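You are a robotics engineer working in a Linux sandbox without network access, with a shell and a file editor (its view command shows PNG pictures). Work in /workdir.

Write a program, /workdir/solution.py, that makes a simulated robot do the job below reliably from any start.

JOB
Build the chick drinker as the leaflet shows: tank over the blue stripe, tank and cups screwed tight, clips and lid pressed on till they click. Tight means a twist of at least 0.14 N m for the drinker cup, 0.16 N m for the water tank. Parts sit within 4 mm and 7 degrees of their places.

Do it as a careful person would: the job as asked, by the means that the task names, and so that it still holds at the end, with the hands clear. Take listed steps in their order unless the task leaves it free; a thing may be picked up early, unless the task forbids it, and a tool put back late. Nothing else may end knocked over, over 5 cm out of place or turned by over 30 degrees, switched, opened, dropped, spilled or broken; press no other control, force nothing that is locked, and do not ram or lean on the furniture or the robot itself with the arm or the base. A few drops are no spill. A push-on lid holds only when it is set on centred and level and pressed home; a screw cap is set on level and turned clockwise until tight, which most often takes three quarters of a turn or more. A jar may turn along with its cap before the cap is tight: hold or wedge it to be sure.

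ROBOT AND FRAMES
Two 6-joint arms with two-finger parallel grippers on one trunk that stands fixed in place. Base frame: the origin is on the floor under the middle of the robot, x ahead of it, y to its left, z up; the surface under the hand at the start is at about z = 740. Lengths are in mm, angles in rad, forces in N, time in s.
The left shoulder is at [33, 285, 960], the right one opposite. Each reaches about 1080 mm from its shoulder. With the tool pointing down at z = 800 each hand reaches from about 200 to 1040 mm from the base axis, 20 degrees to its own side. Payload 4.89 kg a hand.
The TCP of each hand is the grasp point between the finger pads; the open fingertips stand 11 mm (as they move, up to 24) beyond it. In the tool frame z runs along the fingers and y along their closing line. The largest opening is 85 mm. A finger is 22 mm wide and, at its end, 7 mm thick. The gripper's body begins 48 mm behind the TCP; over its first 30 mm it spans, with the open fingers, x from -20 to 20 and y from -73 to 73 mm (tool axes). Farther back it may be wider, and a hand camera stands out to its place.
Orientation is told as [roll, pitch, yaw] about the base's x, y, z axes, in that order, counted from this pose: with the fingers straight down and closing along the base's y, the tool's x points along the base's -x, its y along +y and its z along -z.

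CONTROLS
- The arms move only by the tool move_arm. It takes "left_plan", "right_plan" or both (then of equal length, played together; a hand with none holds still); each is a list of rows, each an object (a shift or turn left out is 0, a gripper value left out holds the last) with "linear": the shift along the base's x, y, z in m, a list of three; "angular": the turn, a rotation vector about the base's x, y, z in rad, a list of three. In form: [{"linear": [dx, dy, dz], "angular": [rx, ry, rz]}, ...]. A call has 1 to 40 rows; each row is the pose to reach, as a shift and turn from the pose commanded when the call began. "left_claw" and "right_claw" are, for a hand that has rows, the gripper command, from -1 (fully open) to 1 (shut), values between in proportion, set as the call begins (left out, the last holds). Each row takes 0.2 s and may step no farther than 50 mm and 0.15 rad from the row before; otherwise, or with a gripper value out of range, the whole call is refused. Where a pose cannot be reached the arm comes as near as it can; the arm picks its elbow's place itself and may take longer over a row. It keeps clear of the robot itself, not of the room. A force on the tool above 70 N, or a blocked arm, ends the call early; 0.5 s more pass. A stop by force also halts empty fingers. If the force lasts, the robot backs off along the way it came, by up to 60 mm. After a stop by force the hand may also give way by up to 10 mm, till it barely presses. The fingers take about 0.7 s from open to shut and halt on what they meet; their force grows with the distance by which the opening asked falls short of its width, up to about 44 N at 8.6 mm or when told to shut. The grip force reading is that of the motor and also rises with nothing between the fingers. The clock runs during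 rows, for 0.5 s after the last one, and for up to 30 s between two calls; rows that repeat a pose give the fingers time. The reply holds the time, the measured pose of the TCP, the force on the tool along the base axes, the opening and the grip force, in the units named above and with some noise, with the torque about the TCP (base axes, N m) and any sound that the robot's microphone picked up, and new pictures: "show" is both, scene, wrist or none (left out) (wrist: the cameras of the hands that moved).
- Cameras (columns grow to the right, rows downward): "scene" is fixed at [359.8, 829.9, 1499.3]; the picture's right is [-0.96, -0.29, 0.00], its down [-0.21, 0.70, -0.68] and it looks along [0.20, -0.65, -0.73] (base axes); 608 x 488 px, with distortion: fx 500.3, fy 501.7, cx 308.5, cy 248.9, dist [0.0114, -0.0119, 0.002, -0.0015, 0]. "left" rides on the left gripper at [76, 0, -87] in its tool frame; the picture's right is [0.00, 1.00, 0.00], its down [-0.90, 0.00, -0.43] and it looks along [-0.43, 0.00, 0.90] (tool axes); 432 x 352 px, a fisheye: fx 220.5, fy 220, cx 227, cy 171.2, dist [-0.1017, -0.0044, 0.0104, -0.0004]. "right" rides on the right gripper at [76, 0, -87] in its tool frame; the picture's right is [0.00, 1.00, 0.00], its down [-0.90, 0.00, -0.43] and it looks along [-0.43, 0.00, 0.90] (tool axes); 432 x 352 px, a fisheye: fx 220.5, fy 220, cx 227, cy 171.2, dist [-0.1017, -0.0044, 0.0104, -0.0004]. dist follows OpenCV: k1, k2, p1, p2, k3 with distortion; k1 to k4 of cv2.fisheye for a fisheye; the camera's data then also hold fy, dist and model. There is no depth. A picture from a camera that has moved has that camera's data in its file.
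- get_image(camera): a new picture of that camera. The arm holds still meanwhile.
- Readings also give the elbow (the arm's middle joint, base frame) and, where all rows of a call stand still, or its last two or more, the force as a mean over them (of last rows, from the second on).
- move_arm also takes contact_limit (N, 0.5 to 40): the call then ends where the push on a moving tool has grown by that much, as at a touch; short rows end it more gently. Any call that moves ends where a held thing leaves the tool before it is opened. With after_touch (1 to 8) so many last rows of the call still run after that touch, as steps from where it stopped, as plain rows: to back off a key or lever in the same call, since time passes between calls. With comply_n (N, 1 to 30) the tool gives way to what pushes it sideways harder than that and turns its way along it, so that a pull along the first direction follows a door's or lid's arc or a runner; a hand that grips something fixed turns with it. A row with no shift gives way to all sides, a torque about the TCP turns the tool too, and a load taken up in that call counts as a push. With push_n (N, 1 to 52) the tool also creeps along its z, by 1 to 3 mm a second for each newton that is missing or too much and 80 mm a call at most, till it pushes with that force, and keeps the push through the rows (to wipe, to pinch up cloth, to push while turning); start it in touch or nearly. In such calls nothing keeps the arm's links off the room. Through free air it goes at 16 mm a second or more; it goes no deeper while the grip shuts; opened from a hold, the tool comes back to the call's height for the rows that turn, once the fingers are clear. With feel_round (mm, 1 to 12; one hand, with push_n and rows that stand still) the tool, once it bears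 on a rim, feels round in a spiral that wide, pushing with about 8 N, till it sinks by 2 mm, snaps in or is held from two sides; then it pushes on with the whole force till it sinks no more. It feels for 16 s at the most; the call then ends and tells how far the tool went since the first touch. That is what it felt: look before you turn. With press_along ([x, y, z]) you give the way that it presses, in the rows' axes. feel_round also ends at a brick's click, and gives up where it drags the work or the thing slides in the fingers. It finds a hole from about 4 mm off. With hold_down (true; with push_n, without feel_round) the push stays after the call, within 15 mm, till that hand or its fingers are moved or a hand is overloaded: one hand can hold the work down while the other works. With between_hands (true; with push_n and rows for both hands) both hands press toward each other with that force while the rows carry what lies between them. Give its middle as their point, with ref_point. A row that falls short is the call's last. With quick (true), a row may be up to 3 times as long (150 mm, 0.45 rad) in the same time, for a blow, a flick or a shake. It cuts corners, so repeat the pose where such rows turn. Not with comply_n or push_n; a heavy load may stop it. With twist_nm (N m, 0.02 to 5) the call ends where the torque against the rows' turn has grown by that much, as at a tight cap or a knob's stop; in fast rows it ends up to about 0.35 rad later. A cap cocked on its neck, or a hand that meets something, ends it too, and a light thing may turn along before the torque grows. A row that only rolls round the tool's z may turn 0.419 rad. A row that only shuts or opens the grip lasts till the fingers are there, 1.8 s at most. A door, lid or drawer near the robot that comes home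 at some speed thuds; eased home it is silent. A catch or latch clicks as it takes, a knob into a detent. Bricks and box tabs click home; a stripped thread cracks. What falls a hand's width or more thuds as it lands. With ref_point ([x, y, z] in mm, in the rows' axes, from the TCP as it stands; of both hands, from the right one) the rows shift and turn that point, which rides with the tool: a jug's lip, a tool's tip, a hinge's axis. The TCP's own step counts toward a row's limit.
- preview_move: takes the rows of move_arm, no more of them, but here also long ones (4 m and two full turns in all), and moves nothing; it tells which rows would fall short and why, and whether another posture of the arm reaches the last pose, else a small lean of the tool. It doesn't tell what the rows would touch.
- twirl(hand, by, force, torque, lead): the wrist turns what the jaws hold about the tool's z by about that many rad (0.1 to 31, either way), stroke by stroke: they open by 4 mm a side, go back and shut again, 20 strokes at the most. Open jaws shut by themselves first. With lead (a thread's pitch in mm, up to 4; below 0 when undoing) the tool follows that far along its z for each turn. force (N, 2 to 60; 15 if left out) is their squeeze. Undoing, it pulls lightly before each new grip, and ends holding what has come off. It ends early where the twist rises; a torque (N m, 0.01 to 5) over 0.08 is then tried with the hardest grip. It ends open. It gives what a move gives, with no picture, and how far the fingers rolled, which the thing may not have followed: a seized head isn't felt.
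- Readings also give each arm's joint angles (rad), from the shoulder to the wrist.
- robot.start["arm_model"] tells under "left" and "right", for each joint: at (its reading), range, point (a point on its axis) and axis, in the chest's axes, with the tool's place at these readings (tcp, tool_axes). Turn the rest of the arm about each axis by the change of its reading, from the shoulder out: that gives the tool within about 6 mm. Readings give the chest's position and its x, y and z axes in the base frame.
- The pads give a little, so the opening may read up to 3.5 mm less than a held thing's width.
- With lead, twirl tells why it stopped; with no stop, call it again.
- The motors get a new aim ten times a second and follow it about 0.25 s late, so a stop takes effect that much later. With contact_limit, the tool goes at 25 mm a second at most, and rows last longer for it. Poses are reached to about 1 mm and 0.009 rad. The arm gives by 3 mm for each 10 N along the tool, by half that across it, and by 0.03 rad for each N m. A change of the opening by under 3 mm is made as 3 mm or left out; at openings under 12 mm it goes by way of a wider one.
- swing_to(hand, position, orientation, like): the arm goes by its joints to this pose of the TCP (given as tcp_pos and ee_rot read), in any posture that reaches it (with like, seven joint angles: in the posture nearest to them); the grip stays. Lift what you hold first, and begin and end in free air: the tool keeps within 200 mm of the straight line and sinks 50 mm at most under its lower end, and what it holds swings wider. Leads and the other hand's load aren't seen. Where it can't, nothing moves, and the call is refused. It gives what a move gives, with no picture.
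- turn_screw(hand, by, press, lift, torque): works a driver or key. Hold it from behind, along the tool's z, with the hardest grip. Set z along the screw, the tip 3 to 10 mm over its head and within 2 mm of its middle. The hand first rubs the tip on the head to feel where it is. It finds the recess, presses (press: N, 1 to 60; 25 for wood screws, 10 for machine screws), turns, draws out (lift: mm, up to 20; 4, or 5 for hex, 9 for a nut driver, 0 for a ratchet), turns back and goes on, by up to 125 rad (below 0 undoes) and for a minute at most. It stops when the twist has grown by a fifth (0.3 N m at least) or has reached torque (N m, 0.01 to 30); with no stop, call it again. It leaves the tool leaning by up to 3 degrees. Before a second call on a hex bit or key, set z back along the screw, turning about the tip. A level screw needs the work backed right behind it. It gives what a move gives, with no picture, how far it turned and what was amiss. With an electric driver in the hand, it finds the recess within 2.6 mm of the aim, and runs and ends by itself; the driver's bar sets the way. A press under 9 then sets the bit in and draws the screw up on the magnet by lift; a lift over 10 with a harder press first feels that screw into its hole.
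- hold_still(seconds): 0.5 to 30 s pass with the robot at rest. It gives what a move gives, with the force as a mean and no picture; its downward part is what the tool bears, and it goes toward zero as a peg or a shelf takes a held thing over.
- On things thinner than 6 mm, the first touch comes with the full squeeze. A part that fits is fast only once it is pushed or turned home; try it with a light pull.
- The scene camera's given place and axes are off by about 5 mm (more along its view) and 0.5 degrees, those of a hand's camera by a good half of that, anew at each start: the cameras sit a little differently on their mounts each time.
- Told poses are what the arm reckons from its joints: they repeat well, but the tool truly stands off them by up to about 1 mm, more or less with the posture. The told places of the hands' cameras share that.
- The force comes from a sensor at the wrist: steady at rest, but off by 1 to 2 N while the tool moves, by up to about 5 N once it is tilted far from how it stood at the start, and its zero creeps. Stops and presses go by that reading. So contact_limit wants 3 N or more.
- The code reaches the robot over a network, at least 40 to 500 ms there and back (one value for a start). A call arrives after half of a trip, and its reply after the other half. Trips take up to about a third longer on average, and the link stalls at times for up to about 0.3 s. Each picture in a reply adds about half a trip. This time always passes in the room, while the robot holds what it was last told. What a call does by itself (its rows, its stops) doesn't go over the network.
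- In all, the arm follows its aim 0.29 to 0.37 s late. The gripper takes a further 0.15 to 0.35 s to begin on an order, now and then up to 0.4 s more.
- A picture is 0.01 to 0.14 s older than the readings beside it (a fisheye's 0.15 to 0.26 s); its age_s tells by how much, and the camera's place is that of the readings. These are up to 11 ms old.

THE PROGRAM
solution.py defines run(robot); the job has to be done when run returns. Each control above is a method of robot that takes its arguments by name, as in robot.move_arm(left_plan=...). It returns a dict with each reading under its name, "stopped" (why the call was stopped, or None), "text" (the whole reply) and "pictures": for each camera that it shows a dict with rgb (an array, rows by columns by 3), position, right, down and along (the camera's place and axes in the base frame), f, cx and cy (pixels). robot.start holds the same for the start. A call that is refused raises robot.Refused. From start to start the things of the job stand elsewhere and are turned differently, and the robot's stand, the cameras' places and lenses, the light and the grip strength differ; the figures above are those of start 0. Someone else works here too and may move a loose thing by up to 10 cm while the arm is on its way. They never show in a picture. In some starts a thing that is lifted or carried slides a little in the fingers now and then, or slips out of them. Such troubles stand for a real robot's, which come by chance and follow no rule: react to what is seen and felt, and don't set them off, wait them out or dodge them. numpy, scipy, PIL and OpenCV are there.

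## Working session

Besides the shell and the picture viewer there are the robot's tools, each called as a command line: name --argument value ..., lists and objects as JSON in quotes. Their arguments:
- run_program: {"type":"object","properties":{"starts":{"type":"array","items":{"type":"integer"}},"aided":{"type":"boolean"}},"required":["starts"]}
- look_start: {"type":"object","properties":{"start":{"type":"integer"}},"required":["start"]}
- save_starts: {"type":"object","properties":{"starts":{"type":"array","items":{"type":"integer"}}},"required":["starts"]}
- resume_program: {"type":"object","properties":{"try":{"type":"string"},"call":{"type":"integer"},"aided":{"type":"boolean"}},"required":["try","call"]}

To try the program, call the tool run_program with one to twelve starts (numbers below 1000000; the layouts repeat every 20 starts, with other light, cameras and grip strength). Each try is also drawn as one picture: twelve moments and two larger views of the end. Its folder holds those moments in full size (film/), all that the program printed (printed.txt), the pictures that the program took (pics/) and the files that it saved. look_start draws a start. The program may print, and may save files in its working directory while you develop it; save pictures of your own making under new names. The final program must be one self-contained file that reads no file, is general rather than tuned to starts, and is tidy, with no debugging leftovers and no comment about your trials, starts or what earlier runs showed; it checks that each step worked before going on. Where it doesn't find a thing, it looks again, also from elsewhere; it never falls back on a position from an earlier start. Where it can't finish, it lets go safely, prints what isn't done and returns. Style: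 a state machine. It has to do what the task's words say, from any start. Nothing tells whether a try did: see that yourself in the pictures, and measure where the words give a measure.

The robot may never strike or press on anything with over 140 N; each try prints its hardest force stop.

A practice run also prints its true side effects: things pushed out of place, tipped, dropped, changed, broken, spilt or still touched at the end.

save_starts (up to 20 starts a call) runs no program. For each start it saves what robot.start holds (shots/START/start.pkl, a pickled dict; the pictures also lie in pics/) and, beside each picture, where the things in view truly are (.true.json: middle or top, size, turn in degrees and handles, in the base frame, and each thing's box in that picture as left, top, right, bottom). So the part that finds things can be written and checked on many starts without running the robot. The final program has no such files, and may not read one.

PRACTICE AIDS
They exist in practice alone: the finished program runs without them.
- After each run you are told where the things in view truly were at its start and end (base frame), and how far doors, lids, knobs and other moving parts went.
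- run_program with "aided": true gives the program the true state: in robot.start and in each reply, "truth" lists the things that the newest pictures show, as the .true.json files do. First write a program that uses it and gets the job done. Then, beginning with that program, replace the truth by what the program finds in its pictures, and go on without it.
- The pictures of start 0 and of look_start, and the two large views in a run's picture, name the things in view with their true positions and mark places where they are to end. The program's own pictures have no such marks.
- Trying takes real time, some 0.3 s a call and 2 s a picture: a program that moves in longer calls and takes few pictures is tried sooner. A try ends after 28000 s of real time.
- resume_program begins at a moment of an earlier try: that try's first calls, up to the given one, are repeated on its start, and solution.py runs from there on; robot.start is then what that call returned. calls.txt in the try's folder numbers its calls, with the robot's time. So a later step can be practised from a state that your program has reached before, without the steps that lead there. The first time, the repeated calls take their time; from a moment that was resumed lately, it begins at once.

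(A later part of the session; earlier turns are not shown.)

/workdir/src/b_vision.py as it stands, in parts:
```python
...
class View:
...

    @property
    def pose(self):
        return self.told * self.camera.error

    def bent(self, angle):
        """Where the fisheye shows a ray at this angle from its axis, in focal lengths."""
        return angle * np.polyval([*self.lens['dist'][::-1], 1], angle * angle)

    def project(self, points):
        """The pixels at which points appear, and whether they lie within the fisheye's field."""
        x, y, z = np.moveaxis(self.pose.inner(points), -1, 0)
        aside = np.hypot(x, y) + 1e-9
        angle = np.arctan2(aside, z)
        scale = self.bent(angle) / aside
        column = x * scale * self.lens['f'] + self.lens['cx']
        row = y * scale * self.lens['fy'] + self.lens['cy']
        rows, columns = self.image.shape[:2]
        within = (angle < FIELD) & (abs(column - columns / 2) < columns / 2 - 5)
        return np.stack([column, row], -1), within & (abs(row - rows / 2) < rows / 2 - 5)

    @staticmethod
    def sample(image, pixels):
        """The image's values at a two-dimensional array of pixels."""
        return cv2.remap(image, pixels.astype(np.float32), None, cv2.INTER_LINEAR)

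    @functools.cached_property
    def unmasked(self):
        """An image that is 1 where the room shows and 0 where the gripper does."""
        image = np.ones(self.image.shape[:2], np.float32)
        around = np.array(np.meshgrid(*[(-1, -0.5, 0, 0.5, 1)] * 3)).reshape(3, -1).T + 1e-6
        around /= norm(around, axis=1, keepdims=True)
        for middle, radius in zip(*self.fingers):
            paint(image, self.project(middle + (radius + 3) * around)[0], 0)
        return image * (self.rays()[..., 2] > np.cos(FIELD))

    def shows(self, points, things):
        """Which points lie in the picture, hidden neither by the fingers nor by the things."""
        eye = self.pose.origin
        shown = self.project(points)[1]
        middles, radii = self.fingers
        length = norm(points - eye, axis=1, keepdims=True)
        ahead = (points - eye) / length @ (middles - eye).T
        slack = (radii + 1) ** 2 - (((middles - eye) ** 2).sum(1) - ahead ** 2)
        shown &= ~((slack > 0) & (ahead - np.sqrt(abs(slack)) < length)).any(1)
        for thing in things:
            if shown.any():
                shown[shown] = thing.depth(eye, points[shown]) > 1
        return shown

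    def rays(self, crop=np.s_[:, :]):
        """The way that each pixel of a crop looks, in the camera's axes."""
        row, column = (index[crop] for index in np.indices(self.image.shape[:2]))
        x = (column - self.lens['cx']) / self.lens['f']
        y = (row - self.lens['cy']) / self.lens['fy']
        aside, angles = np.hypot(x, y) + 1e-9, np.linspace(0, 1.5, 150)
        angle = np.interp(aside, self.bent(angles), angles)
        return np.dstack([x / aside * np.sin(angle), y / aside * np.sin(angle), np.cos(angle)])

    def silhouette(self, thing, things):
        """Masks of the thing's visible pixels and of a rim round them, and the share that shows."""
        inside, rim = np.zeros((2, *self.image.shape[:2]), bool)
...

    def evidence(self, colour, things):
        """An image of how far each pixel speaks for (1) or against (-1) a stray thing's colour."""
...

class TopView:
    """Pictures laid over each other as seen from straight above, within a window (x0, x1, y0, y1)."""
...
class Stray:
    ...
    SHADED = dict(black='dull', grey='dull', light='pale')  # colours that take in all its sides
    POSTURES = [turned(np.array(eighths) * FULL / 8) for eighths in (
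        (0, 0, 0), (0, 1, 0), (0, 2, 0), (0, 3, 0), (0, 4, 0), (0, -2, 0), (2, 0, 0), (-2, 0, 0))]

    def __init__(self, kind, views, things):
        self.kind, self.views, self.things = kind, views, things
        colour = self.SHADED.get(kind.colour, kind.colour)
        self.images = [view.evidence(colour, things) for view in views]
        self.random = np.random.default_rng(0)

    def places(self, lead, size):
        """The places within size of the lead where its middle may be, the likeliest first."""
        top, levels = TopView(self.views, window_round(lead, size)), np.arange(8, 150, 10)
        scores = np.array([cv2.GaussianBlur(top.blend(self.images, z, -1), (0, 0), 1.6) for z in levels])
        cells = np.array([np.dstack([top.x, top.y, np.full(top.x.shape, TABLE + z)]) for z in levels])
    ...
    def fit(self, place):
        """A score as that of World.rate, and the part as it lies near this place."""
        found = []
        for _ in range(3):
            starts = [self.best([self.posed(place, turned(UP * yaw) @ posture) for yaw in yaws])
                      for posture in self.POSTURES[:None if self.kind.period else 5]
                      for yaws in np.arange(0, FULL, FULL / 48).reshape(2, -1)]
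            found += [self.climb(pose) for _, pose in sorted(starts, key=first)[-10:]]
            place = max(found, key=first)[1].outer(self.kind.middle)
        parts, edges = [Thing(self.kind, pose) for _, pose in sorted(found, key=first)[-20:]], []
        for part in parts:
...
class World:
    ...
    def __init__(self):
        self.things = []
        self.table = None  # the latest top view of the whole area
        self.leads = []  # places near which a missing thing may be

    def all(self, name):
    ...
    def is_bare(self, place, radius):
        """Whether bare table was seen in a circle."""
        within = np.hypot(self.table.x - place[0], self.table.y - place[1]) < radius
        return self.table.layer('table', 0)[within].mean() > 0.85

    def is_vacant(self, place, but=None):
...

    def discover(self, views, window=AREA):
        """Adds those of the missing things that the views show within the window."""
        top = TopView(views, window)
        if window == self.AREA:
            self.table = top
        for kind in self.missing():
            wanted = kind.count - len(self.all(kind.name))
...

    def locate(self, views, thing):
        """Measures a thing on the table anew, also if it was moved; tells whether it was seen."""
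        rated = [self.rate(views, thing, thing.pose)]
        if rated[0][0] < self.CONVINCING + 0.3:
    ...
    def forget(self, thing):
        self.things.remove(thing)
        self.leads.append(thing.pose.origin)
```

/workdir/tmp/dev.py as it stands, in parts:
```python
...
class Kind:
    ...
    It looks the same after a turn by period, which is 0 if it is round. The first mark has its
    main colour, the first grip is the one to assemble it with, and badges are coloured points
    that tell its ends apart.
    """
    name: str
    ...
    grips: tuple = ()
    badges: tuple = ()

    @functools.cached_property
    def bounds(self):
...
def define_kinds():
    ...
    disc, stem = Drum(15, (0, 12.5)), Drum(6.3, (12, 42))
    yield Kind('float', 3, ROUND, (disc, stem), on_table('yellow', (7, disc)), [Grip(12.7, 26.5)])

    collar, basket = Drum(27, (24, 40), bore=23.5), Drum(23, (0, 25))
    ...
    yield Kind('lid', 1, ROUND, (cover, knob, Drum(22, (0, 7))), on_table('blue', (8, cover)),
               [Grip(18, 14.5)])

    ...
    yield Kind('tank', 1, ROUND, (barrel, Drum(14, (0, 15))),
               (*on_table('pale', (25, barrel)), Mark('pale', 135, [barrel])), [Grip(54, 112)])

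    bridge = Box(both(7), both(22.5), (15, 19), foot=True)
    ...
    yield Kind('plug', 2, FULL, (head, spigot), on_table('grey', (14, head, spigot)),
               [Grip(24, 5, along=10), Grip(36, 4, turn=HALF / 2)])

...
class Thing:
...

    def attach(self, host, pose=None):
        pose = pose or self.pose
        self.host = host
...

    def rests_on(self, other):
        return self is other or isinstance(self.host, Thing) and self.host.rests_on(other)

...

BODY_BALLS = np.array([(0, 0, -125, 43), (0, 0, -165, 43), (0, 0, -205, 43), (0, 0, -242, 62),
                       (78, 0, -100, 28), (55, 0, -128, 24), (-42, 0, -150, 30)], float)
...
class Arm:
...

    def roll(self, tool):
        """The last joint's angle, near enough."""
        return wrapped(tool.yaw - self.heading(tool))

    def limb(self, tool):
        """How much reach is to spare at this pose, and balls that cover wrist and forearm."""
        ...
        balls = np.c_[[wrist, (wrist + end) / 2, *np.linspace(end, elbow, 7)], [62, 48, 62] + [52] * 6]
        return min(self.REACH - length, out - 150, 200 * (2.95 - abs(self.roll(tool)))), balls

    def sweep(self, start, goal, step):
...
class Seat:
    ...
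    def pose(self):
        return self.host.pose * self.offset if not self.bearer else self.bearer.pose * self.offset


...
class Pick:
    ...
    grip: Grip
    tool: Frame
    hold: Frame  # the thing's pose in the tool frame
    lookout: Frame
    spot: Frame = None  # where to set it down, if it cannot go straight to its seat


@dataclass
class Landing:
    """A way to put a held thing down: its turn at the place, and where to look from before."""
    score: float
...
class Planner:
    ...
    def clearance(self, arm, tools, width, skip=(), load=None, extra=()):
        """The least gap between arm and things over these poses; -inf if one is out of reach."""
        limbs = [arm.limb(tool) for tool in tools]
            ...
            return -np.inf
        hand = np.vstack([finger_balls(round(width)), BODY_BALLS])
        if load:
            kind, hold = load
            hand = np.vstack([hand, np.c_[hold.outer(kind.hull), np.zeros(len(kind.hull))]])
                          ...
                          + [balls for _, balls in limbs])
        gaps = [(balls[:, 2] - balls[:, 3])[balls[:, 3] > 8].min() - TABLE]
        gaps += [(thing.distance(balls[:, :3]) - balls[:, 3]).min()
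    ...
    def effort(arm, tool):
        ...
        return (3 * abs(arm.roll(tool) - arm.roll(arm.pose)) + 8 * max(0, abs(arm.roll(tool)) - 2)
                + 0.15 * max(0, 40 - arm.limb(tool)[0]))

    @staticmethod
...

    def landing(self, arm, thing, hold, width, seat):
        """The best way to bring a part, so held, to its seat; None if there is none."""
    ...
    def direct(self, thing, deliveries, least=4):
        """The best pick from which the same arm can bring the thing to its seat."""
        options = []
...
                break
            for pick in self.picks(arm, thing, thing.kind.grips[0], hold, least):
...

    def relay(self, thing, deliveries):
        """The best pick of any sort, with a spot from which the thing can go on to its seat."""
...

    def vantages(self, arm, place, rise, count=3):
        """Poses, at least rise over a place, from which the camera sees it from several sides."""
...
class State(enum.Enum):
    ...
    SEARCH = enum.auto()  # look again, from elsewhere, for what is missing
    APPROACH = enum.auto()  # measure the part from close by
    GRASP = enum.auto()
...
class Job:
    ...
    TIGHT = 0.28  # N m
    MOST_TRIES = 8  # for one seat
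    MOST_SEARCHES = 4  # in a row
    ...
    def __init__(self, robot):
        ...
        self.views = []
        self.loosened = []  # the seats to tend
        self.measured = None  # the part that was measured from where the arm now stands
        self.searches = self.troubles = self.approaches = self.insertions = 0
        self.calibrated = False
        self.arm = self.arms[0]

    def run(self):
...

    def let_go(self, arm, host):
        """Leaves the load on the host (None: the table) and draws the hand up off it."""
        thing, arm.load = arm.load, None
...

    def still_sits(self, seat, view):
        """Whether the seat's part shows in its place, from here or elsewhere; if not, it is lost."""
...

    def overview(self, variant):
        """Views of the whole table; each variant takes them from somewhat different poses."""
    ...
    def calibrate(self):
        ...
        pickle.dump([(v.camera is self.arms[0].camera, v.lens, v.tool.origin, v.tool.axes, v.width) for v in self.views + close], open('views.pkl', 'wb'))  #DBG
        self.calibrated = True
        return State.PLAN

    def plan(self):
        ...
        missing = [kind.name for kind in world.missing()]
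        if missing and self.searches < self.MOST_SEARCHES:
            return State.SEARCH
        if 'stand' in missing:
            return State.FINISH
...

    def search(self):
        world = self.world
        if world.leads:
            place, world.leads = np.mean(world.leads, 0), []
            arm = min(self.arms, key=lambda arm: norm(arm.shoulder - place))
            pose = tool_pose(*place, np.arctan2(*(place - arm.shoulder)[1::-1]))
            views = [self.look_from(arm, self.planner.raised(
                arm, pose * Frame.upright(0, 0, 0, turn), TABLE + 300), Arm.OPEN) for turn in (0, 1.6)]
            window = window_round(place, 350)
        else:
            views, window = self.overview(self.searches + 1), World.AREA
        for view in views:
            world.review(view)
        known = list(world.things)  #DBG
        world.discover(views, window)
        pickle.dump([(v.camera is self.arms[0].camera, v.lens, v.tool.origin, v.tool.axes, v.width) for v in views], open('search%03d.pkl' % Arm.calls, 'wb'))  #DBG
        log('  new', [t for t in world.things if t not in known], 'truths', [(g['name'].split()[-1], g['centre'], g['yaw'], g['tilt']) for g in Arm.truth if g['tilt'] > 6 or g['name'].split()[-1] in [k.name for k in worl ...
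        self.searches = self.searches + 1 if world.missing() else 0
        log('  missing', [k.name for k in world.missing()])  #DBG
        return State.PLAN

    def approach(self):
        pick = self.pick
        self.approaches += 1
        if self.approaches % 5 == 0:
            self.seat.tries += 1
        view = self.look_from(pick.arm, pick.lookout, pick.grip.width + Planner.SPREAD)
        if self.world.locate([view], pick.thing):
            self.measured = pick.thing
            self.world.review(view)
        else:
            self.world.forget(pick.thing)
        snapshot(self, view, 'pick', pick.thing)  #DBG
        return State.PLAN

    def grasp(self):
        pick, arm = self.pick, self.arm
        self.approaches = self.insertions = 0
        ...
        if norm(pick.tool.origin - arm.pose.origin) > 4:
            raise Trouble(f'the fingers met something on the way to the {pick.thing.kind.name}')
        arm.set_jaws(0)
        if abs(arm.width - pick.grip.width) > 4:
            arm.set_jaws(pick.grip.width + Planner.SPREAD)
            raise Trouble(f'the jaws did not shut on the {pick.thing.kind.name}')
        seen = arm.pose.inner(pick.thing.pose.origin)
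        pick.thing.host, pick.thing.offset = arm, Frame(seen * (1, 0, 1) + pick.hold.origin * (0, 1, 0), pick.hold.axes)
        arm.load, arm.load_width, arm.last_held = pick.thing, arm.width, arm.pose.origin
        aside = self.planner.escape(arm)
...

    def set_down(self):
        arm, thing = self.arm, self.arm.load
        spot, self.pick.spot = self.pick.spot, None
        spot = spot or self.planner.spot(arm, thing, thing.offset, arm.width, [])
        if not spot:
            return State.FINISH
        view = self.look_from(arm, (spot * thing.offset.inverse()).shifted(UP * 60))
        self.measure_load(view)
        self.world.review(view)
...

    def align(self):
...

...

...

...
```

View /workdir/tmp/c1.png

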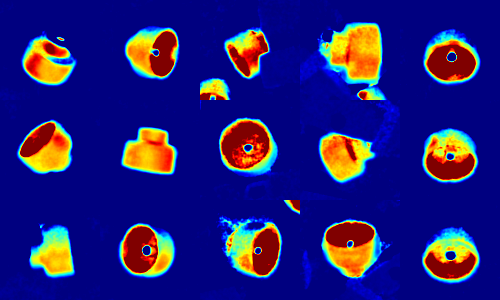

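```bash
cd /workdir && python3 - <<'EOF'
import sys; sys.path.insert(0, '/workdir/tmp')
from ed import *
between(B, "    def evidence(self, colour, things):", "class TopView:", '''    def evidence(self, colour, things, level):
        """An image of how far each pixel speaks for (1) or against (-1) a stray thing's colour.

        Known faces tell nothing if they have that colour, and little if they reach over the
        level at which the thing lies, since they may hide it.
        """
        faces, floors = np.zeros(self.image.shape[:2], np.uint8), [-1.0]
        solids = [(thing.pose.outer(solid.hull)[:, 2].max(), thing, solid)
                  for thing in things for solid in thing.kind.solids]
        for top, thing, solid in sorted(solids, key=first):
            for points in (solid.hull, solid.hull[solid.hull[:, 2] == solid.high[2]]):
                pixels, within = self.project(thing.pose.outer(points))
                if within.any():
                    paint(faces, pixels, 255 if thing.kind.name == 'leaflet' else len(floors))
                    floors.append(-0.2 if top > level else -1.0)
        image = self.colour(colour)
        alike = np.bincount(faces.flat, image.flat, 256) > 0.3 * np.bincount(faces.flat, None, 256)
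        alike[0], alike[255] = False, True
        mute = cv2.dilate(alike[faces].astype(np.uint8), np.ones((5, 5))) > 0
        image = np.maximum(2 * image - 1, np.resize(floors, 256)[faces])
        return (image * self.unmasked * ~mute).astype(np.float32)


''')
sub(B, """        colour = self.SHADED.get(kind.colour, kind.colour)
        self.images = [view.evidence(colour, things) for view in views]
        self.random = np.random.default_rng(0)
""", """        self.images = self.evidence(TABLE)
        self.random = np.random.default_rng(0)

    def evidence(self, level):
        colour = self.SHADED.get(self.kind.colour, self.kind.colour)
        return [view.evidence(colour, self.things, level) for view in self.views]
""")
sub(B, """        found = []
        for _ in range(3):
""", """        found, self.images = [], self.evidence(place[2] - 8)
        for _ in range(3):
""")
EOF
./build.sh; python3 tmp/t_stray.py '019*7/drop08*.pkl' v | cut -c1-420;  python3 tmp/t_stray.py '019*12/drop12*.pkl' v | cut -c1-420
```

```text
      places [(np.float64(0.9180533948603429), array([881.29, -23.94, 801.51])), (np.float64(0.8373942940841262), array([ 831.79, -100.16,  779.55]))]
      places [(np.float64(0.9891592241489455), array([881.85, -21.39, 809.1 ])), (np.float64(0.9083070852847631), array([875.92, -99.48, 840.54])), (np.float64(0.888283093940417), array([846.  , -96.47, 764.44])), (np.float64(0.7005763433536599), array([898.96, -68.63, 870.73])), (np.float64(0.5551957440823589), array([810.02, -43.1 , 888.  ]))]
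      fits 20 0.30 0.79 | 157 0.35 0.78 | 21 0.33 0.79 | 90 0.23 0.79 | 141 0.30 0.79 | 148 0.25 0.78 | 147 0.29 0.79 | 92 0.24 0.79 | 147 0.28 0.79 | 108 0.28 0.79 | 74 0.27 0.80 | 145 0.31 0.79 | 144 0.31 0.80 | 142 0.31 0.80 | 144 0.30 0.80 | 145 0.33 0.79 | 143 0.30 0.80 | 145 0.32 0.79 | 143 0.30 0.80 | 89 0.45 0.84
start7/drop08_cup wide 2 [0] [ 8.29 -5.94 -2.49] close [ 8.85 -3.39  5.1 ] fit 1.36 [ 0.72 -0.9   1.37] tilt 89/89 3.4s
      places [(np.float64(0.44190099144701817), array([720.87, -69.42, 770.34])), (np.float64(-0.3363252802525768), array([691.65, -73.23, 758.  ]))]
      places [(np.float64(0.942148505116896), array([705.49, -70.98, 771.49])), (np.float64(0.8186708338245662), array([751.08, -32.31, 853.56])), (np.float64(0.7724383316208677), array([ 727.38, -134.55,  849.07])), (np.float64(0.622819852501736), array([656.08, -61.41, 843.13]))]
      fits 68 0.23 0.56 | 28 0.25 0.57 | 77 0.25 0.57 | 70 0.24 0.56 | 30 0.27 0.56 | 29 0.26 0.57 | 28 0.26 0.57 | 122 0.27 0.57 | 125 0.27 0.57 | 124 0.27 0.57 | 123 0.28 0.56 | 75 0.24 0.56 | 124 0.26 0.56 | 126 0.27 0.56 | 127 0.26 0.56 | 123 0.27 0.57 | 134 0.31 0.58 | 127 0.22 0.57 | 125 0.22 0.57 | 127 0.20 0.57
start12/drop12_cup wide 2 [0, 1] [6.87 9.58 5.34] close [-8.51  8.02  6.49] fit 0.90 [-3.03  0.13  9.05] tilt 134/90 3.1s
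```

```bash
cd /workdir && python3 - <<'EOF'
import sys; sys.path.insert(0, '/workdir/tmp')
from ed import *

# ---------------- geometry
sub(A, """    badges: tuple = ()
""", """    badges: tuple = ()
    square: bool = False
""")
sub(A, """    main colour, the first grip is the one to assemble it with, and badges are coloured points
    that tell its ends apart.
""", """    main colour, the first grip is the one to assemble it with, and badges are coloured points
    that tell its ends apart. A square one also looks the same when rolled on to its next side.
""")
sub(A, "[Grip(24, 5, along=10), Grip(36, 4, turn=HALF / 2)])", "[Grip(24, 5, along=10), Grip(36, 4, turn=HALF / 2)], square=True)")
sub(A, "on_table('yellow', (7, disc)), [Grip(12.7, 26.5)])", "on_table('yellow', (7, disc)),\n               [Grip(12.7, 26.5), Grip(30, 4)])")
sub(A, "[Grip(18, 14.5)])", "[Grip(18, 14.5), Grip(54, 3)])")
sub(A, "Mark('pale', 135, [barrel])), [Grip(54, 112)])", "Mark('pale', 135, [barrel])),\n               [Grip(54, 112)])")
sub(A, """    def attach(self, host, pose=None):
""", """    @property
    def stands(self):
        \"\"\"Whether it is upright on the table.\"\"\"
        return self.pose.tilt < 0.01 and abs(self.pose.origin[2] - TABLE) < 0.1

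    @property
    def lowest(self):
        return self.pose.outer(self.kind.hull)[:, 2].min()

    def straighten(self):
        \"\"\"Takes the plainest of the poses that look alike: upright on the table if nearly so.\"\"\"
        kind, pose = self.kind, self.pose
        if kind.square:
            rolls = [Frame(kind.middle, turned([angle, 0, 0])) for angle in np.arange(4) * HALF / 2]
            pose = min((pose * roll * Frame(-kind.middle) for roll in rolls), key=lambda pose: pose.tilt)
        if not kind.period:
            pose = pose * Frame.upright(0, 0, 0, np.arctan2(pose.axes[2, 1], pose.axes[2, 0]))
        if pose.tilt < 0.2 and pose.outer(kind.bounds.hull * (1, 1, 0))[:, 2].max() < TABLE + 10:
            pose = Frame.upright(*pose.outer(kind.middle)[:2], TABLE, pose.yaw)
        self.pose = pose

    def attach(self, host, pose=None):
""")

# ---------------- vision
sub(B, """    POSTURES = [turned(np.array(eighths) * FULL / 8) for eighths in (
        (0, 0, 0), (0, 1, 0), (0, 2, 0), (0, 3, 0), (0, 4, 0), (0, -2, 0), (2, 0, 0), (-2, 0, 0))]
""", """    TOPPLES = [(0, tilt, 0) for tilt in range(0, 181, 30)]  # in degrees; all that round parts need
    ROLLS = [(0, -90, 0), (90, 0, 0), (-90, 0, 0)]
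""")
sub(B, """            starts = [self.best([self.posed(place, turned(UP * yaw) @ posture) for yaw in yaws])
                      for posture in self.POSTURES[:None if self.kind.period else 5]
                      for yaws in np.arange(0, FULL, FULL / 48).reshape(2, -1)]
            found += [self.climb(pose) for _, pose in sorted(starts, key=first)[-10:]]
""", """            starts = [self.best([self.posed(place, turned(UP * yaw) @ turned(posture)) for yaw in yaws])
                      for posture in np.radians(self.TOPPLES + self.ROLLS * bool(self.kind.period))
                      for yaws in np.arange(0, FULL, FULL / 48).reshape(4, -1)]
            found += [self.climb(pose) for _, pose in sorted(starts, key=first)[-20:]]
""")
sub(B, "sorted(found, key=first)[-20:]], []", "sorted(found, key=first)[-30:]], []")
sub(B, """    def places(self, lead, size):
        \"\"\"The places within size of the lead where its middle may be, the likeliest first.\"\"\"
        top, levels = TopView(self.views, window_round(lead, size)), np.arange(8, 150, 10)
""", """    def places(self, window, lead):
        \"\"\"The places where its middle may be, the likeliest and nearest to the lead first.\"\"\"
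        top, levels = TopView(self.views, window), np.arange(8, 150, 10)
""")
sub(B, """        self.table = None  # the latest top view of the whole area
        self.leads = []  # places near which a missing thing may be
""", """        self.bare = None  # the places of a grid over the area, and whether they showed bare table
        self.leads = []  # places near which a missing thing may be
""")
sub(B, """        within = np.hypot(self.table.x - place[0], self.table.y - place[1]) < radius
        return self.table.layer('table', 0)[within].mean() > 0.85
""", """        x, y, bare = self.bare
        return bare[np.hypot(x - place[0], y - place[1]) < radius].mean() > 0.85
""")
sub(B, """    def discover(self, views, window=AREA):
        \"\"\"Adds those of the missing things that the views show within the window.\"\"\"
        top = TopView(views, window)
        if window == self.AREA:
            self.table = top
""", """    def discover(self, views):
        \"\"\"Adds those of the missing things that the views show standing on the table.\"\"\"
        top = TopView(views, self.AREA)
        self.bare = top.x, top.y, top.layer('table', 0)
""")
sub(B, """    def locate(self, views, thing):
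        \"\"\"Measures a thing on the table anew, also if it was moved; tells whether it was seen.\"\"\"
""", """    def identify(self, views, kind, lead):
        \"\"\"Adds and gives a missing part that the views show near the lead, however it lies.\"\"\"
        stray = Stray(kind, views, self.things)
        for place in stray.places(window_round(lead, 45 + kind.radius), lead)[:2]:
            score, part = stray.fit(place)
            part.straighten()
            log('  identified %.2f' % score, part, part.middle)  #DBG
            if score > 0.8 * self.CONVINCING:
                self.things.append(part)
                return part
        return None

    def locate(self, views, thing):
        \"\"\"Measures a loose thing anew, also if it was moved; tells whether it was seen.\"\"\"
        if not thing.stands:
            return max(filling(view, thing, self.things) for view in views) > 0.35
""")
sub(B, """        self.leads.append(thing.pose.origin)
""", """        self.leads.append(thing.middle)
""")

# ---------------- arm
sub(C, """    def roll(self, tool):
        \"\"\"The last joint's angle, near enough.\"\"\"
        return wrapped(tool.yaw - self.heading(tool))
""", """    def roll(self, tool):
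        \"\"\"The last joint's angle, near enough.\"\"\"
        aside = Frame.upright(0, 0, 0, self.heading(tool)).axes[:, 1] @ tool.axes
        return np.arctan2(-aside[0], aside[1])
""")
sub(C, """        return min(self.REACH - length, out - 150, 200 * (2.95 - abs(self.roll(tool)))), balls
""", """        angles = 2.95 - abs(self.roll(tool)), norm(axis) - 0.55
        return min(self.REACH - length, out - 150, 200 * min(angles)), balls
""")
sub(C, """        hand = np.vstack([finger_balls(round(width)), BODY_BALLS])
        if load:
""", """        hand = np.vstack([finger_balls(round(width)), BODY_BALLS])
        if load:
""")
between(C, "        gaps = [(balls[:, 2] - balls[:, 3])[balls[:, 3] > 8].min() - TABLE]", "    @staticmethod\n    def effort", '''        if (balls[:, 2] - 1.13 * balls[:, 3])[balls[:, 3] > 0].min() < TABLE + 1:
            return -np.inf
        return min(((thing.distance(balls[:, :3]) - balls[:, 3]).min()
                    for thing in (*self.world.things, *extra)
                    if thing not in skip and not isinstance(thing.host, Arm)), default=1000)

''')
sub(C, "-inf if one is out of reach.", "-inf if one is impossible.")
between(C, "    @staticmethod\n    def holds(", "    def landing(", '''    @staticmethod
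    def gripping(grip, turn, pitch, rise):
        """The tool's pose on a part, the middle of the pads this far over the grip's tips."""
        axes = turned(UP * (grip.turn + turn)) @ turned([0, pitch, 0]) @ TOOL_DOWN
        return Frame((grip.along, 0, grip.tips + rise), axes) * Frame(UP * (7 - fingertip(grip.width)))

    def holds(self, kind, grip, lean):
        """The poses that a standing part can have in the tool frame, by this grip and lean."""
        for turn, pitch in itertools.product((0, HALF) if kind.period else (0,), {lean, -lean}):
            yield self.gripping(grip, turn, pitch, 7 * np.cos(lean) + 11 * np.sin(lean)).inverse()

    def pick(self, arm, thing, grip, tool, least):
        """The pick with the tool at this pose; None unless it leaves more than the least gap."""
        path = [tool * Frame(-UP * back) for back in (0, 20, 45, self.RISE)]
        gap = self.clearance(arm, path, grip.width + self.SPREAD, [thing])
        score = min(gap, 22) - self.effort(arm, tool) - 30 * tool.lean
        return Pick(score, arm, thing, grip, tool, path[-1]) if gap > least else None

    def picks(self, arm, thing, grip, hold, least):
        """The ways to take a standing thing with this hold."""
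        tools = [thing.pose * Frame.upright(0, 0, 0, turn) * hold.inverse()
                 for turn in ((0,) if thing.kind.period else thing.kind.turns)]
        return [pick for tool in tools if (pick := self.pick(arm, thing, grip, tool, least))]

    def righting_picks(self, thing, grip):
        """The ways to take a toppled thing, the better the more upright they can put it down."""
        turns = (0, HALF) if thing.kind.period else thing.kind.turns
        for turn, pitch in itertools.product(turns, np.linspace(-HALF, HALF, 48, endpoint=False)):
            tool = thing.pose * self.gripping(grip, turn, pitch, 7)
            if tool.lean > 1.15 or abs(tool.axes[2, 1]) > 0.4:
                continue
            back = max(0, thing.lowest + 3 - finger_floor(tool, grip.width)) / np.cos(tool.lean)
            tool = tool * Frame(-UP * back)
            hands = [finger_balls(round(grip.width + more)) + (0, 0, -rise, 0)
                     for more, rise in ((6, 0), (self.SPREAD, 12), (self.SPREAD, 24))]
            hands = np.vstack(hands)
            if back > 10 or (thing.distance(tool.outer(hands[:, :3])) < hands[:, 3]).any():
                continue
            for pick in filter(None, (self.pick(arm, thing, grip, tool, 1) for arm in self.arms)):
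                posture = self.posture(thing.kind, pick.hold, grip.width)
                leans = np.array([tool.lean, (posture * pick.hold.inverse()).lean])
                pick.score += (30 * tool.lean - 10 * leans @ leans - 25 * posture.tilt - back / 2
                               - 30 * abs(tool.axes[2, 1]))
                yield pick

    @staticmethod
    def posture(kind, hold, width):
        """How a part so held is put on a table at the origin: standing, if the hand can lean so."""
        tool = hold.inverse()
        pitch = np.arctan2(tool.axes[2, 0], -tool.axes[2, 2])  # above 0 with the camera on top
        tilt = pitch - np.clip(pitch, -0.7, 1.15)
        if abs(tilt) > min(0.5, 13 / kind.bounds.high[2]):
            tilt = np.copysign(max(abs(tilt), HALF / 2), tilt)
        pose = Frame(axes=turned(-tilt * tool.axes[:, 1]))
        floor = min(pose.outer(kind.hull)[:, 2].min(), finger_floor(pose * tool, width) - 2.4)
        return pose.shifted(-UP * floor)

''')
sub(C, """    tool: Frame
    hold: Frame  # the thing's pose in the tool frame
    lookout: Frame
    spot: Frame = None  # where to set it down, if it cannot go straight to its seat
""", """    tool: Frame
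    lookout: Frame
    spot: Frame = None  # where to set it down, if it cannot go straight to its seat

    @property
    def hold(self):
        \"\"\"The thing's pose in the tool frame.\"\"\"
        return self.tool.inverse() * self.thing.pose
""")
sub(C, """            if options and hold.lean > options[0].hold.lean + 0.01:
""", """            if options and hold.lean > options[0].tool.lean + 0.01:
""")
sub(C, """        options = []
        for arm, hold, landing in sorted(deliveries, key=lambda delivery: delivery[1].lean):
""", """        options = []
        for arm, hold, landing in sorted(deliveries * thing.stands, key=lambda way: way[1].lean):
""")
between(C, "    def relay(self, thing, deliveries):", "    def vantages(", '''    def any_picks(self, thing):
        """The ways to take a thing by any grip, leaning no more than it needs."""
        if not thing.stands:
            return [pick for grip in thing.kind.grips for pick in self.righting_picks(thing, grip)]
        options = []
        for lean in self.LEANS:
            for arm, grip in itertools.product(self.arms, thing.kind.grips):
                for hold in self.holds(thing.kind, grip, lean):
                    options += self.picks(arm, thing, grip, hold, 1)
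            if options and best_of(options).score > 10 - 30 * lean:
                break
        return options

    def relay(self, thing, deliveries):
        """The best pick of any sort, with a spot from which the thing can go on to its seat."""
        options = sorted(self.any_picks(thing) if deliveries else [], key=lambda pick: -pick.score)
        for rank, pick in enumerate(options):
            if sum(better.arm is pick.arm for better in options[:rank]) < 2:
                pick.spot = self.spot(pick.arm, thing, pick.hold, pick.grip.width, deliveries)
                if pick.spot:
                    return pick
        return None

    def free_places(self, thing, arms):
        """Bare places on the table with room for the thing; near ones, in the arms' reach, first."""
        kind = thing.kind
        places = np.array(list(itertools.product(range(380, 900, 30), range(-360, 620, 30), [TABLE])))
        gaps = [other.distance(places + 10 * UP) for other in self.world.things if other is not thing]
        gaps += [norm(places - spot.origin, axis=1) for spot in self.blocked]
        places = places[np.min(gaps, 0) > 40 + min(kind.radius, 30) + 0.45 * kind.bounds.high[2]]
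        reach = [np.min([norm((places - arm.shoulder)[:, :2], axis=1) for arm in choice], 0)
                 for choice in arms]
        cost = norm(places - thing.pose.origin, axis=1) + 4 * np.maximum(np.max(reach, 0) - 780, 0)
        return (place for place in places[np.argsort(cost)[:150]]
                if self.world.is_bare(place, kind.radius + 30))

    def spot(self, arm, thing, hold, width, deliveries):
        """A pose on the table for the held thing, from which it can go on to its seat."""
        kind, posture = thing.kind, self.posture(thing.kind, hold, width)
        deliveries = [way for way in deliveries if way[1].lean < 0.01] or deliveries
        for place in self.free_places(thing, [[arm], [way[0] for way in deliveries] or [arm]]):
            poses = [Frame.upright(*place, yaw) for yaw in np.arange(0, FULL, FULL / 12)]
            tools = {pose: pose * posture * hold.inverse() for pose in poses}
            for pose, tool in sorted(tools.items(), key=lambda item: self.effort(arm, item[1])):
                path = [tool.shifted(way * rise) for way in (UP, -tool.axes[:, 2])
                        for rise in (0, 30, self.RISE)]
                if self.clearance(arm, path, width + self.SPREAD, [thing], (kind, hold)) > 20:
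                    with thing.imagined(pose):
                        if not deliveries or self.direct(thing, deliveries, 15):
                            return pose * posture
                    if not kind.period:
                        break
        return None

''')
sub(C, """                + 0.15 * max(0, 40 - arm.limb(tool)[0]))
""", """                + 0.15 * max(0, 40 - arm.limb(tool)[0]))
""")
sub(A, """    def rests_on(self, other):
""", """    @contextlib.contextmanager
    def imagined(self, pose):
        \"\"\"Puts the thing at this pose for the time of a with block.\"\"\"
        state = self.host, self.offset
        self.host, self.offset = None, pose
        try:
            yield
        finally:
            self.host, self.offset = state

    def rests_on(self, other):
""")
sub(A, """BODY_BALLS = """, """def finger_floor(tool, width):
    \"\"\"The height of the fingers' lowest point.\"\"\"
    balls = finger_balls(round(width))
    return (tool.outer(balls[:, :3])[:, 2] - balls[:, 3]).min()


BODY_BALLS = """)

# ---------------- job
sub(D, """    APPROACH = enum.auto()""", """    INSPECT = enum.auto()  # see how a part lies that was dropped or has gone astray
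    APPROACH = enum.auto()""")
sub(D, """        self.loosened = []  # the seats to tend
""", """        self.loosened = []  # the seats to tend
        self.suspects = []  # kinds of missing parts, and places to inspect for them
""")
sub(D, "MOST_TRIES = 8", "MOST_TRIES = 10")
sub(D, """        self.calibrated = True
""", """        self.calibrated, self.views, self.searches = True, [], 0
""")
sub(D, """        if missing and self.searches < self.MOST_SEARCHES:
            return State.SEARCH
""", """        if not missing or world.leads:
            self.searches = 0
        if missing and self.searches < self.MOST_SEARCHES:
            return State.SEARCH
""")
between(D, "    def search(self):", "    def approach(", '''    def search(self):
        world = self.world
        leads, world.leads = world.leads, []
        self.searches += 1
        self.lead = np.mean(leads, 0) if leads else self.lead
        if leads and self.calibrated:
            views = self.look_round(np.array([*self.lead[:2], TABLE]), 290)
            window = window_round(self.lead, 400)
        else:
            views, window = self.overview(self.searches), World.AREA
        for view in views:
            world.review(view)
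        if not self.calibrated:
            world.discover(views)
            return State.PLAN
        self.suspects = [(kind, place) for kind in world.missing() if kind.grips for place in
                         Stray(kind, views, world.things).places(window, self.lead)[:2 + self.searches]]
        pack(self, views, 'search')  #DBG
        return State.INSPECT

    def inspect(self):
        world = self.world
        self.suspects = [suspect for suspect in self.suspects if suspect[0] in world.missing()]
        if not self.suspects:
            return State.PLAN
        kind, place = self.suspects.pop(0)
        views = self.look_round(place, 35 + min(80, norm(kind.bounds.high - kind.middle)))
        pack(self, views, 'inspect', kind, place)  #DBG
        part = world.identify(views, kind, place) if views else None
        for seat in self.seats if part else ():
            if seat.takes(part):
                part.attach(seat.bearer, seat.pose)
                seat.thing = part
                self.loosened += [seat] * bool(seat.poke)
        return State.INSPECT

''')
sub(D, """    def let_go(self, arm, host):
""", """    def look_round(self, place, rise):
        \"\"\"Views of a place from several sides, taken at least rise over it.\"\"\"
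        for arm in sorted(self.arms, key=lambda arm: norm(arm.shoulder - place)):
            if len(poses := self.planner.vantages(arm, place, rise)) > 1:
                return [self.look_from(arm, pose, Arm.OPEN) for pose in poses]
        return []

    def let_go(self, arm, host):
""")
between(D, "    def still_sits(self, seat, view):", "    def overview(", '''    def check_seat(self, seat):
        """Looks whether the seat's part is in its place, also from elsewhere; if not, it is lost."""
        world, part = self.world, seat.thing
        view = self.arm.look()
        snapshot(self, view, 'done', part)  #DBG
        if not world.confirm(view, part):
            if not any(world.confirm(view, part) for view in self.look_round(part.middle, 90)):
                print(f'the {seat.part} is not in its place')
                world.forget(part)
                seat.thing = None

''')
sub(D, """        self.calibrated = False
""", """        self.calibrated = False
        self.lead = np.array([700, 100, TABLE])  # where the last missing thing was last known to be
""")
sub(D, """            raise Trouble(f'the fingers met something on the way to the {pick.thing.kind.name}')
""", """            self.world.forget(pick.thing)
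            raise Trouble(f'the fingers met something on the way to the {pick.thing.kind.name}')
""")
sub(D, """            arm.set_jaws(pick.grip.width + Planner.SPREAD)
            raise Trouble""", """            arm.set_jaws(max(arm.width, pick.grip.width) + Planner.SPREAD)
            self.world.forget(pick.thing)
            raise Trouble""")
sub(D, """        seen = arm.pose.inner(pick.thing.pose.origin)
        pick.thing.host, pick.thing.offset = arm, Frame(seen * (1, 0, 1) + pick.hold.origin * (0, 1, 0), pick.hold.axes)
""", """        # The jaws centre the part and turn it their way; in the other two directions it stays put.
        miss = pick.tool.inner(arm.pose.origin) * (1, 0, 1)
        self.stood = pick.thing.stands
        pick.thing.attach(arm, arm.pose * pick.hold.shifted(-miss))
""")
between(D, "    def set_down(self):", "    def align(", '''    def set_down(self):
        arm, thing = self.arm, self.arm.load
        planned, self.pick.spot = self.pick.spot, None
        spot = planned or self.planner.spot(arm, thing, thing.offset, arm.width, [])
        if not spot:
            return State.FINISH
        view = self.look_from(arm, (spot * thing.offset.inverse()).shifted(UP * 60))
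        self.measure_load(view)
        self.world.review(view)
        snapshot(self, view, 'down', thing)  #DBG
        for above, limit, step in ((10, 6, 5), (-6, 4, 2)):
            if arm.feel(spot.origin + UP * above - thing.pose.origin, limit, step):
                break
        if thing.pose.origin[2] > spot.origin[2] + 7:
            self.planner.blocked.append(spot)
            raise Trouble(f'the {thing.kind.name} did not come to rest on the table')
        self.let_go(arm, None)
        thing.straighten()
        if not (planned and self.stood and thing.stands):
            self.world.forget(thing)
        return State.PLAN

''')
between(D, "    def release(self):", "    def tend(", '''    def release(self):
        arm, seat, thing = self.arm, self.seat, self.arm.load
        seat.thing = thing
        self.let_go(arm, seat.bearer)
        thing.pose = seat.pose * self.landing.turn
        if not (seat.snap or seat.pitch):
            self.check_seat(seat)
        if seat is self.seats[-1]:
            self.loosened = [seat for seat in self.seats if seat.part == 'plug']
        return State.PLAN

''')
between(D, "        log('  tend', arm.side", "    def recover(", '''        tool, way = self.line_up(seat, hold)
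        touched = arm.feel(way * (seat.depth + 9), 3.5, 1)
        if touched and seat.snap:
            self.snap_in(seat)
        short = (tool.origin - arm.pose.origin) @ way
        log('  tend', arm.side, 'lean %.2f' % hold.lean, 'short %.1f' % short, touched)  #DBG
        self.back_out(seat, tool, way)
        if not touched or short > 3:
            arm.move(self.landing.lookout, width=50)
            self.check_seat(seat)
            raise Trouble(f'the {seat.part} was not felt in its place')
        self.loosened.remove(seat)
        return State.PLAN

''')
sub(D, "self.searches = self.troubles = self.approaches = self.insertions = 0\n", "self.searches = self.troubles = self.approaches = self.insertions = 0\n        self.stood = True  # whether the part in hand stood upright when it was taken\n")
sub(C, """        return self.host.pose * self.offset if not self.bearer else self.bearer.pose * self.offset
""", """        return (self.bearer or self.host).pose * self.offset

    def takes(self, part):
        \"\"\"Whether the seat is free and a part that was found astray lies in it after all.\"\"\"
        if self.thing or self.pitch or not self.bearer or part.kind.name != self.part:
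            return False
        errors = [self.pose.inverse() * part.pose * Frame.upright(0, 0, 0, turn) for turn in part.kind.turns]
        return any(norm(error.origin) < 4 and norm(turn_of(error.axes)) < 0.2 for error in errors)
""")
open(D, 'a').write('''

def pack(job, views, tag, kind=None, place=None):  #DBG
    names = [kind.name] if kind else [k.name for k in job.world.missing()]  #DBG
    truth = [g for g in Arm.truth if g['name'].split()[-1] in names and all(norm(t.middle - g['centre']) > 8 for t in job.world.things)]  #DBG
    log('  truths', [(g['name'].split()[-1], g['centre'], g['yaw'], g['tilt']) for g in truth], 'suspects', [(k.name, p) for k, p in job.suspects] if not kind else place)  #DBG
    pickle.dump(dict(views=[dict(pic=v.lens, tool=(v.tool.origin, v.tool.axes), width=v.width, error=(v.camera.error.origin, v.camera.error.axes), tints=v.camera.tints) for v in views], names=names, truth=truth, place=place, lead=job.lead, things=[(t.kind.name, t.pose.origin, t.pose.axes) for t in job.world.things]), open('%s%03d.pkl' % (tag, Arm.calls), 'wb'))  #DBG
''')
EOF
./build.sh; sed -i 's/places(lead, 350)/places(window_round(lead, 350), lead)/; s/st.places(c + (10, -10, 0), 50 + kind.radius)/st.places(window_round(c + (10, -10, 0), 45 + kind.radius), c)/' tmp/t_stray.py
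python3 - <<'EOF'
s = open('/workdir/tmp/t_stray.py').read()
s = s.replace("    row = []\n", """    part.straighten(); t0 = time.time()
    world = World(); world.things = things + [part]
    X, Y = np.meshgrid(np.arange(280, 1260, 5.), np.arange(-520, 760, 5.)); world.bare = X, Y, np.ones(X.shape)
    class R: start = pickle.load(open('/workdir/shots/0/start.pkl', 'rb'))
    arms = [Arm(R, s, []) for s in ('right', 'left')]
    planner = Planner(world, arms)
    stand = world.all('stand')[0]; seats = leaflet_steps(stand)
    seat = next(s for s in seats if s.part == kind.name)
    if not part.stands:
        pk = planner.relay(part, planner.deliveries(part, seat))
        print('     ', part, '->', pk and (pk.arm.side, pk.grip.width, 'score %.1f' % pk.score, pk.tool, 'cam %.2f' % pk.tool.axes[2, 0], pk.spot, pk.spot * pk.hold.inverse()), '%.1fs' % (time.time() - t0))
    row = []
""")
open('/workdir/tmp/t_stray.py', 'w').write(s)
EOF
python3 tmp/t_stray.py '019*/drop*.pkl' | sed -E 's/wide.*close \[[^]]*\]//'
```

```text
start12/drop00_clip  fit 0.99 [-0.02 -1.27  1.29] tilt 4/0 4.4s
start12/drop01_plug  fit 0.97 [ 0.42 -0.5   2.78] tilt 90/90 4.0sTraceback (most recent call last):
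  File "/workdir/tmp/t_stray.py", line 25, in <module>
    pk = planner.relay(part, planner.deliveries(part, seat))
  File "/workdir/tmp/dev.py", line 1429, in relay
    pick.spot = self.spot(pick.arm, thing, pick.hold, pick.grip.width, deliveries)
                ~~~~~~~~~^^^^^^^^^^^^^^^^^^^^^^^^^^^^^^^^^^^^^^^^^^^^^^^^^^^^^^^^^
  File "/workdir/tmp/dev.py", line 1459, in spot
    if not deliveries or self.direct(thing, deliveries, 15):
                         ~~~~~~~~~~~^^^^^^^^^^^^^^^^^^^^^^^
  File "/workdir/tmp/dev.py", line 1403, in direct
    for arm, hold, landing in sorted(deliveries * thing.stands, key=lambda way: way[1].lean):
                                     ~~~~~~~~~~~^~~~~~~~~~~~~~
TypeError: can't multiply sequence by non-int of type 'numpy.bool'
```

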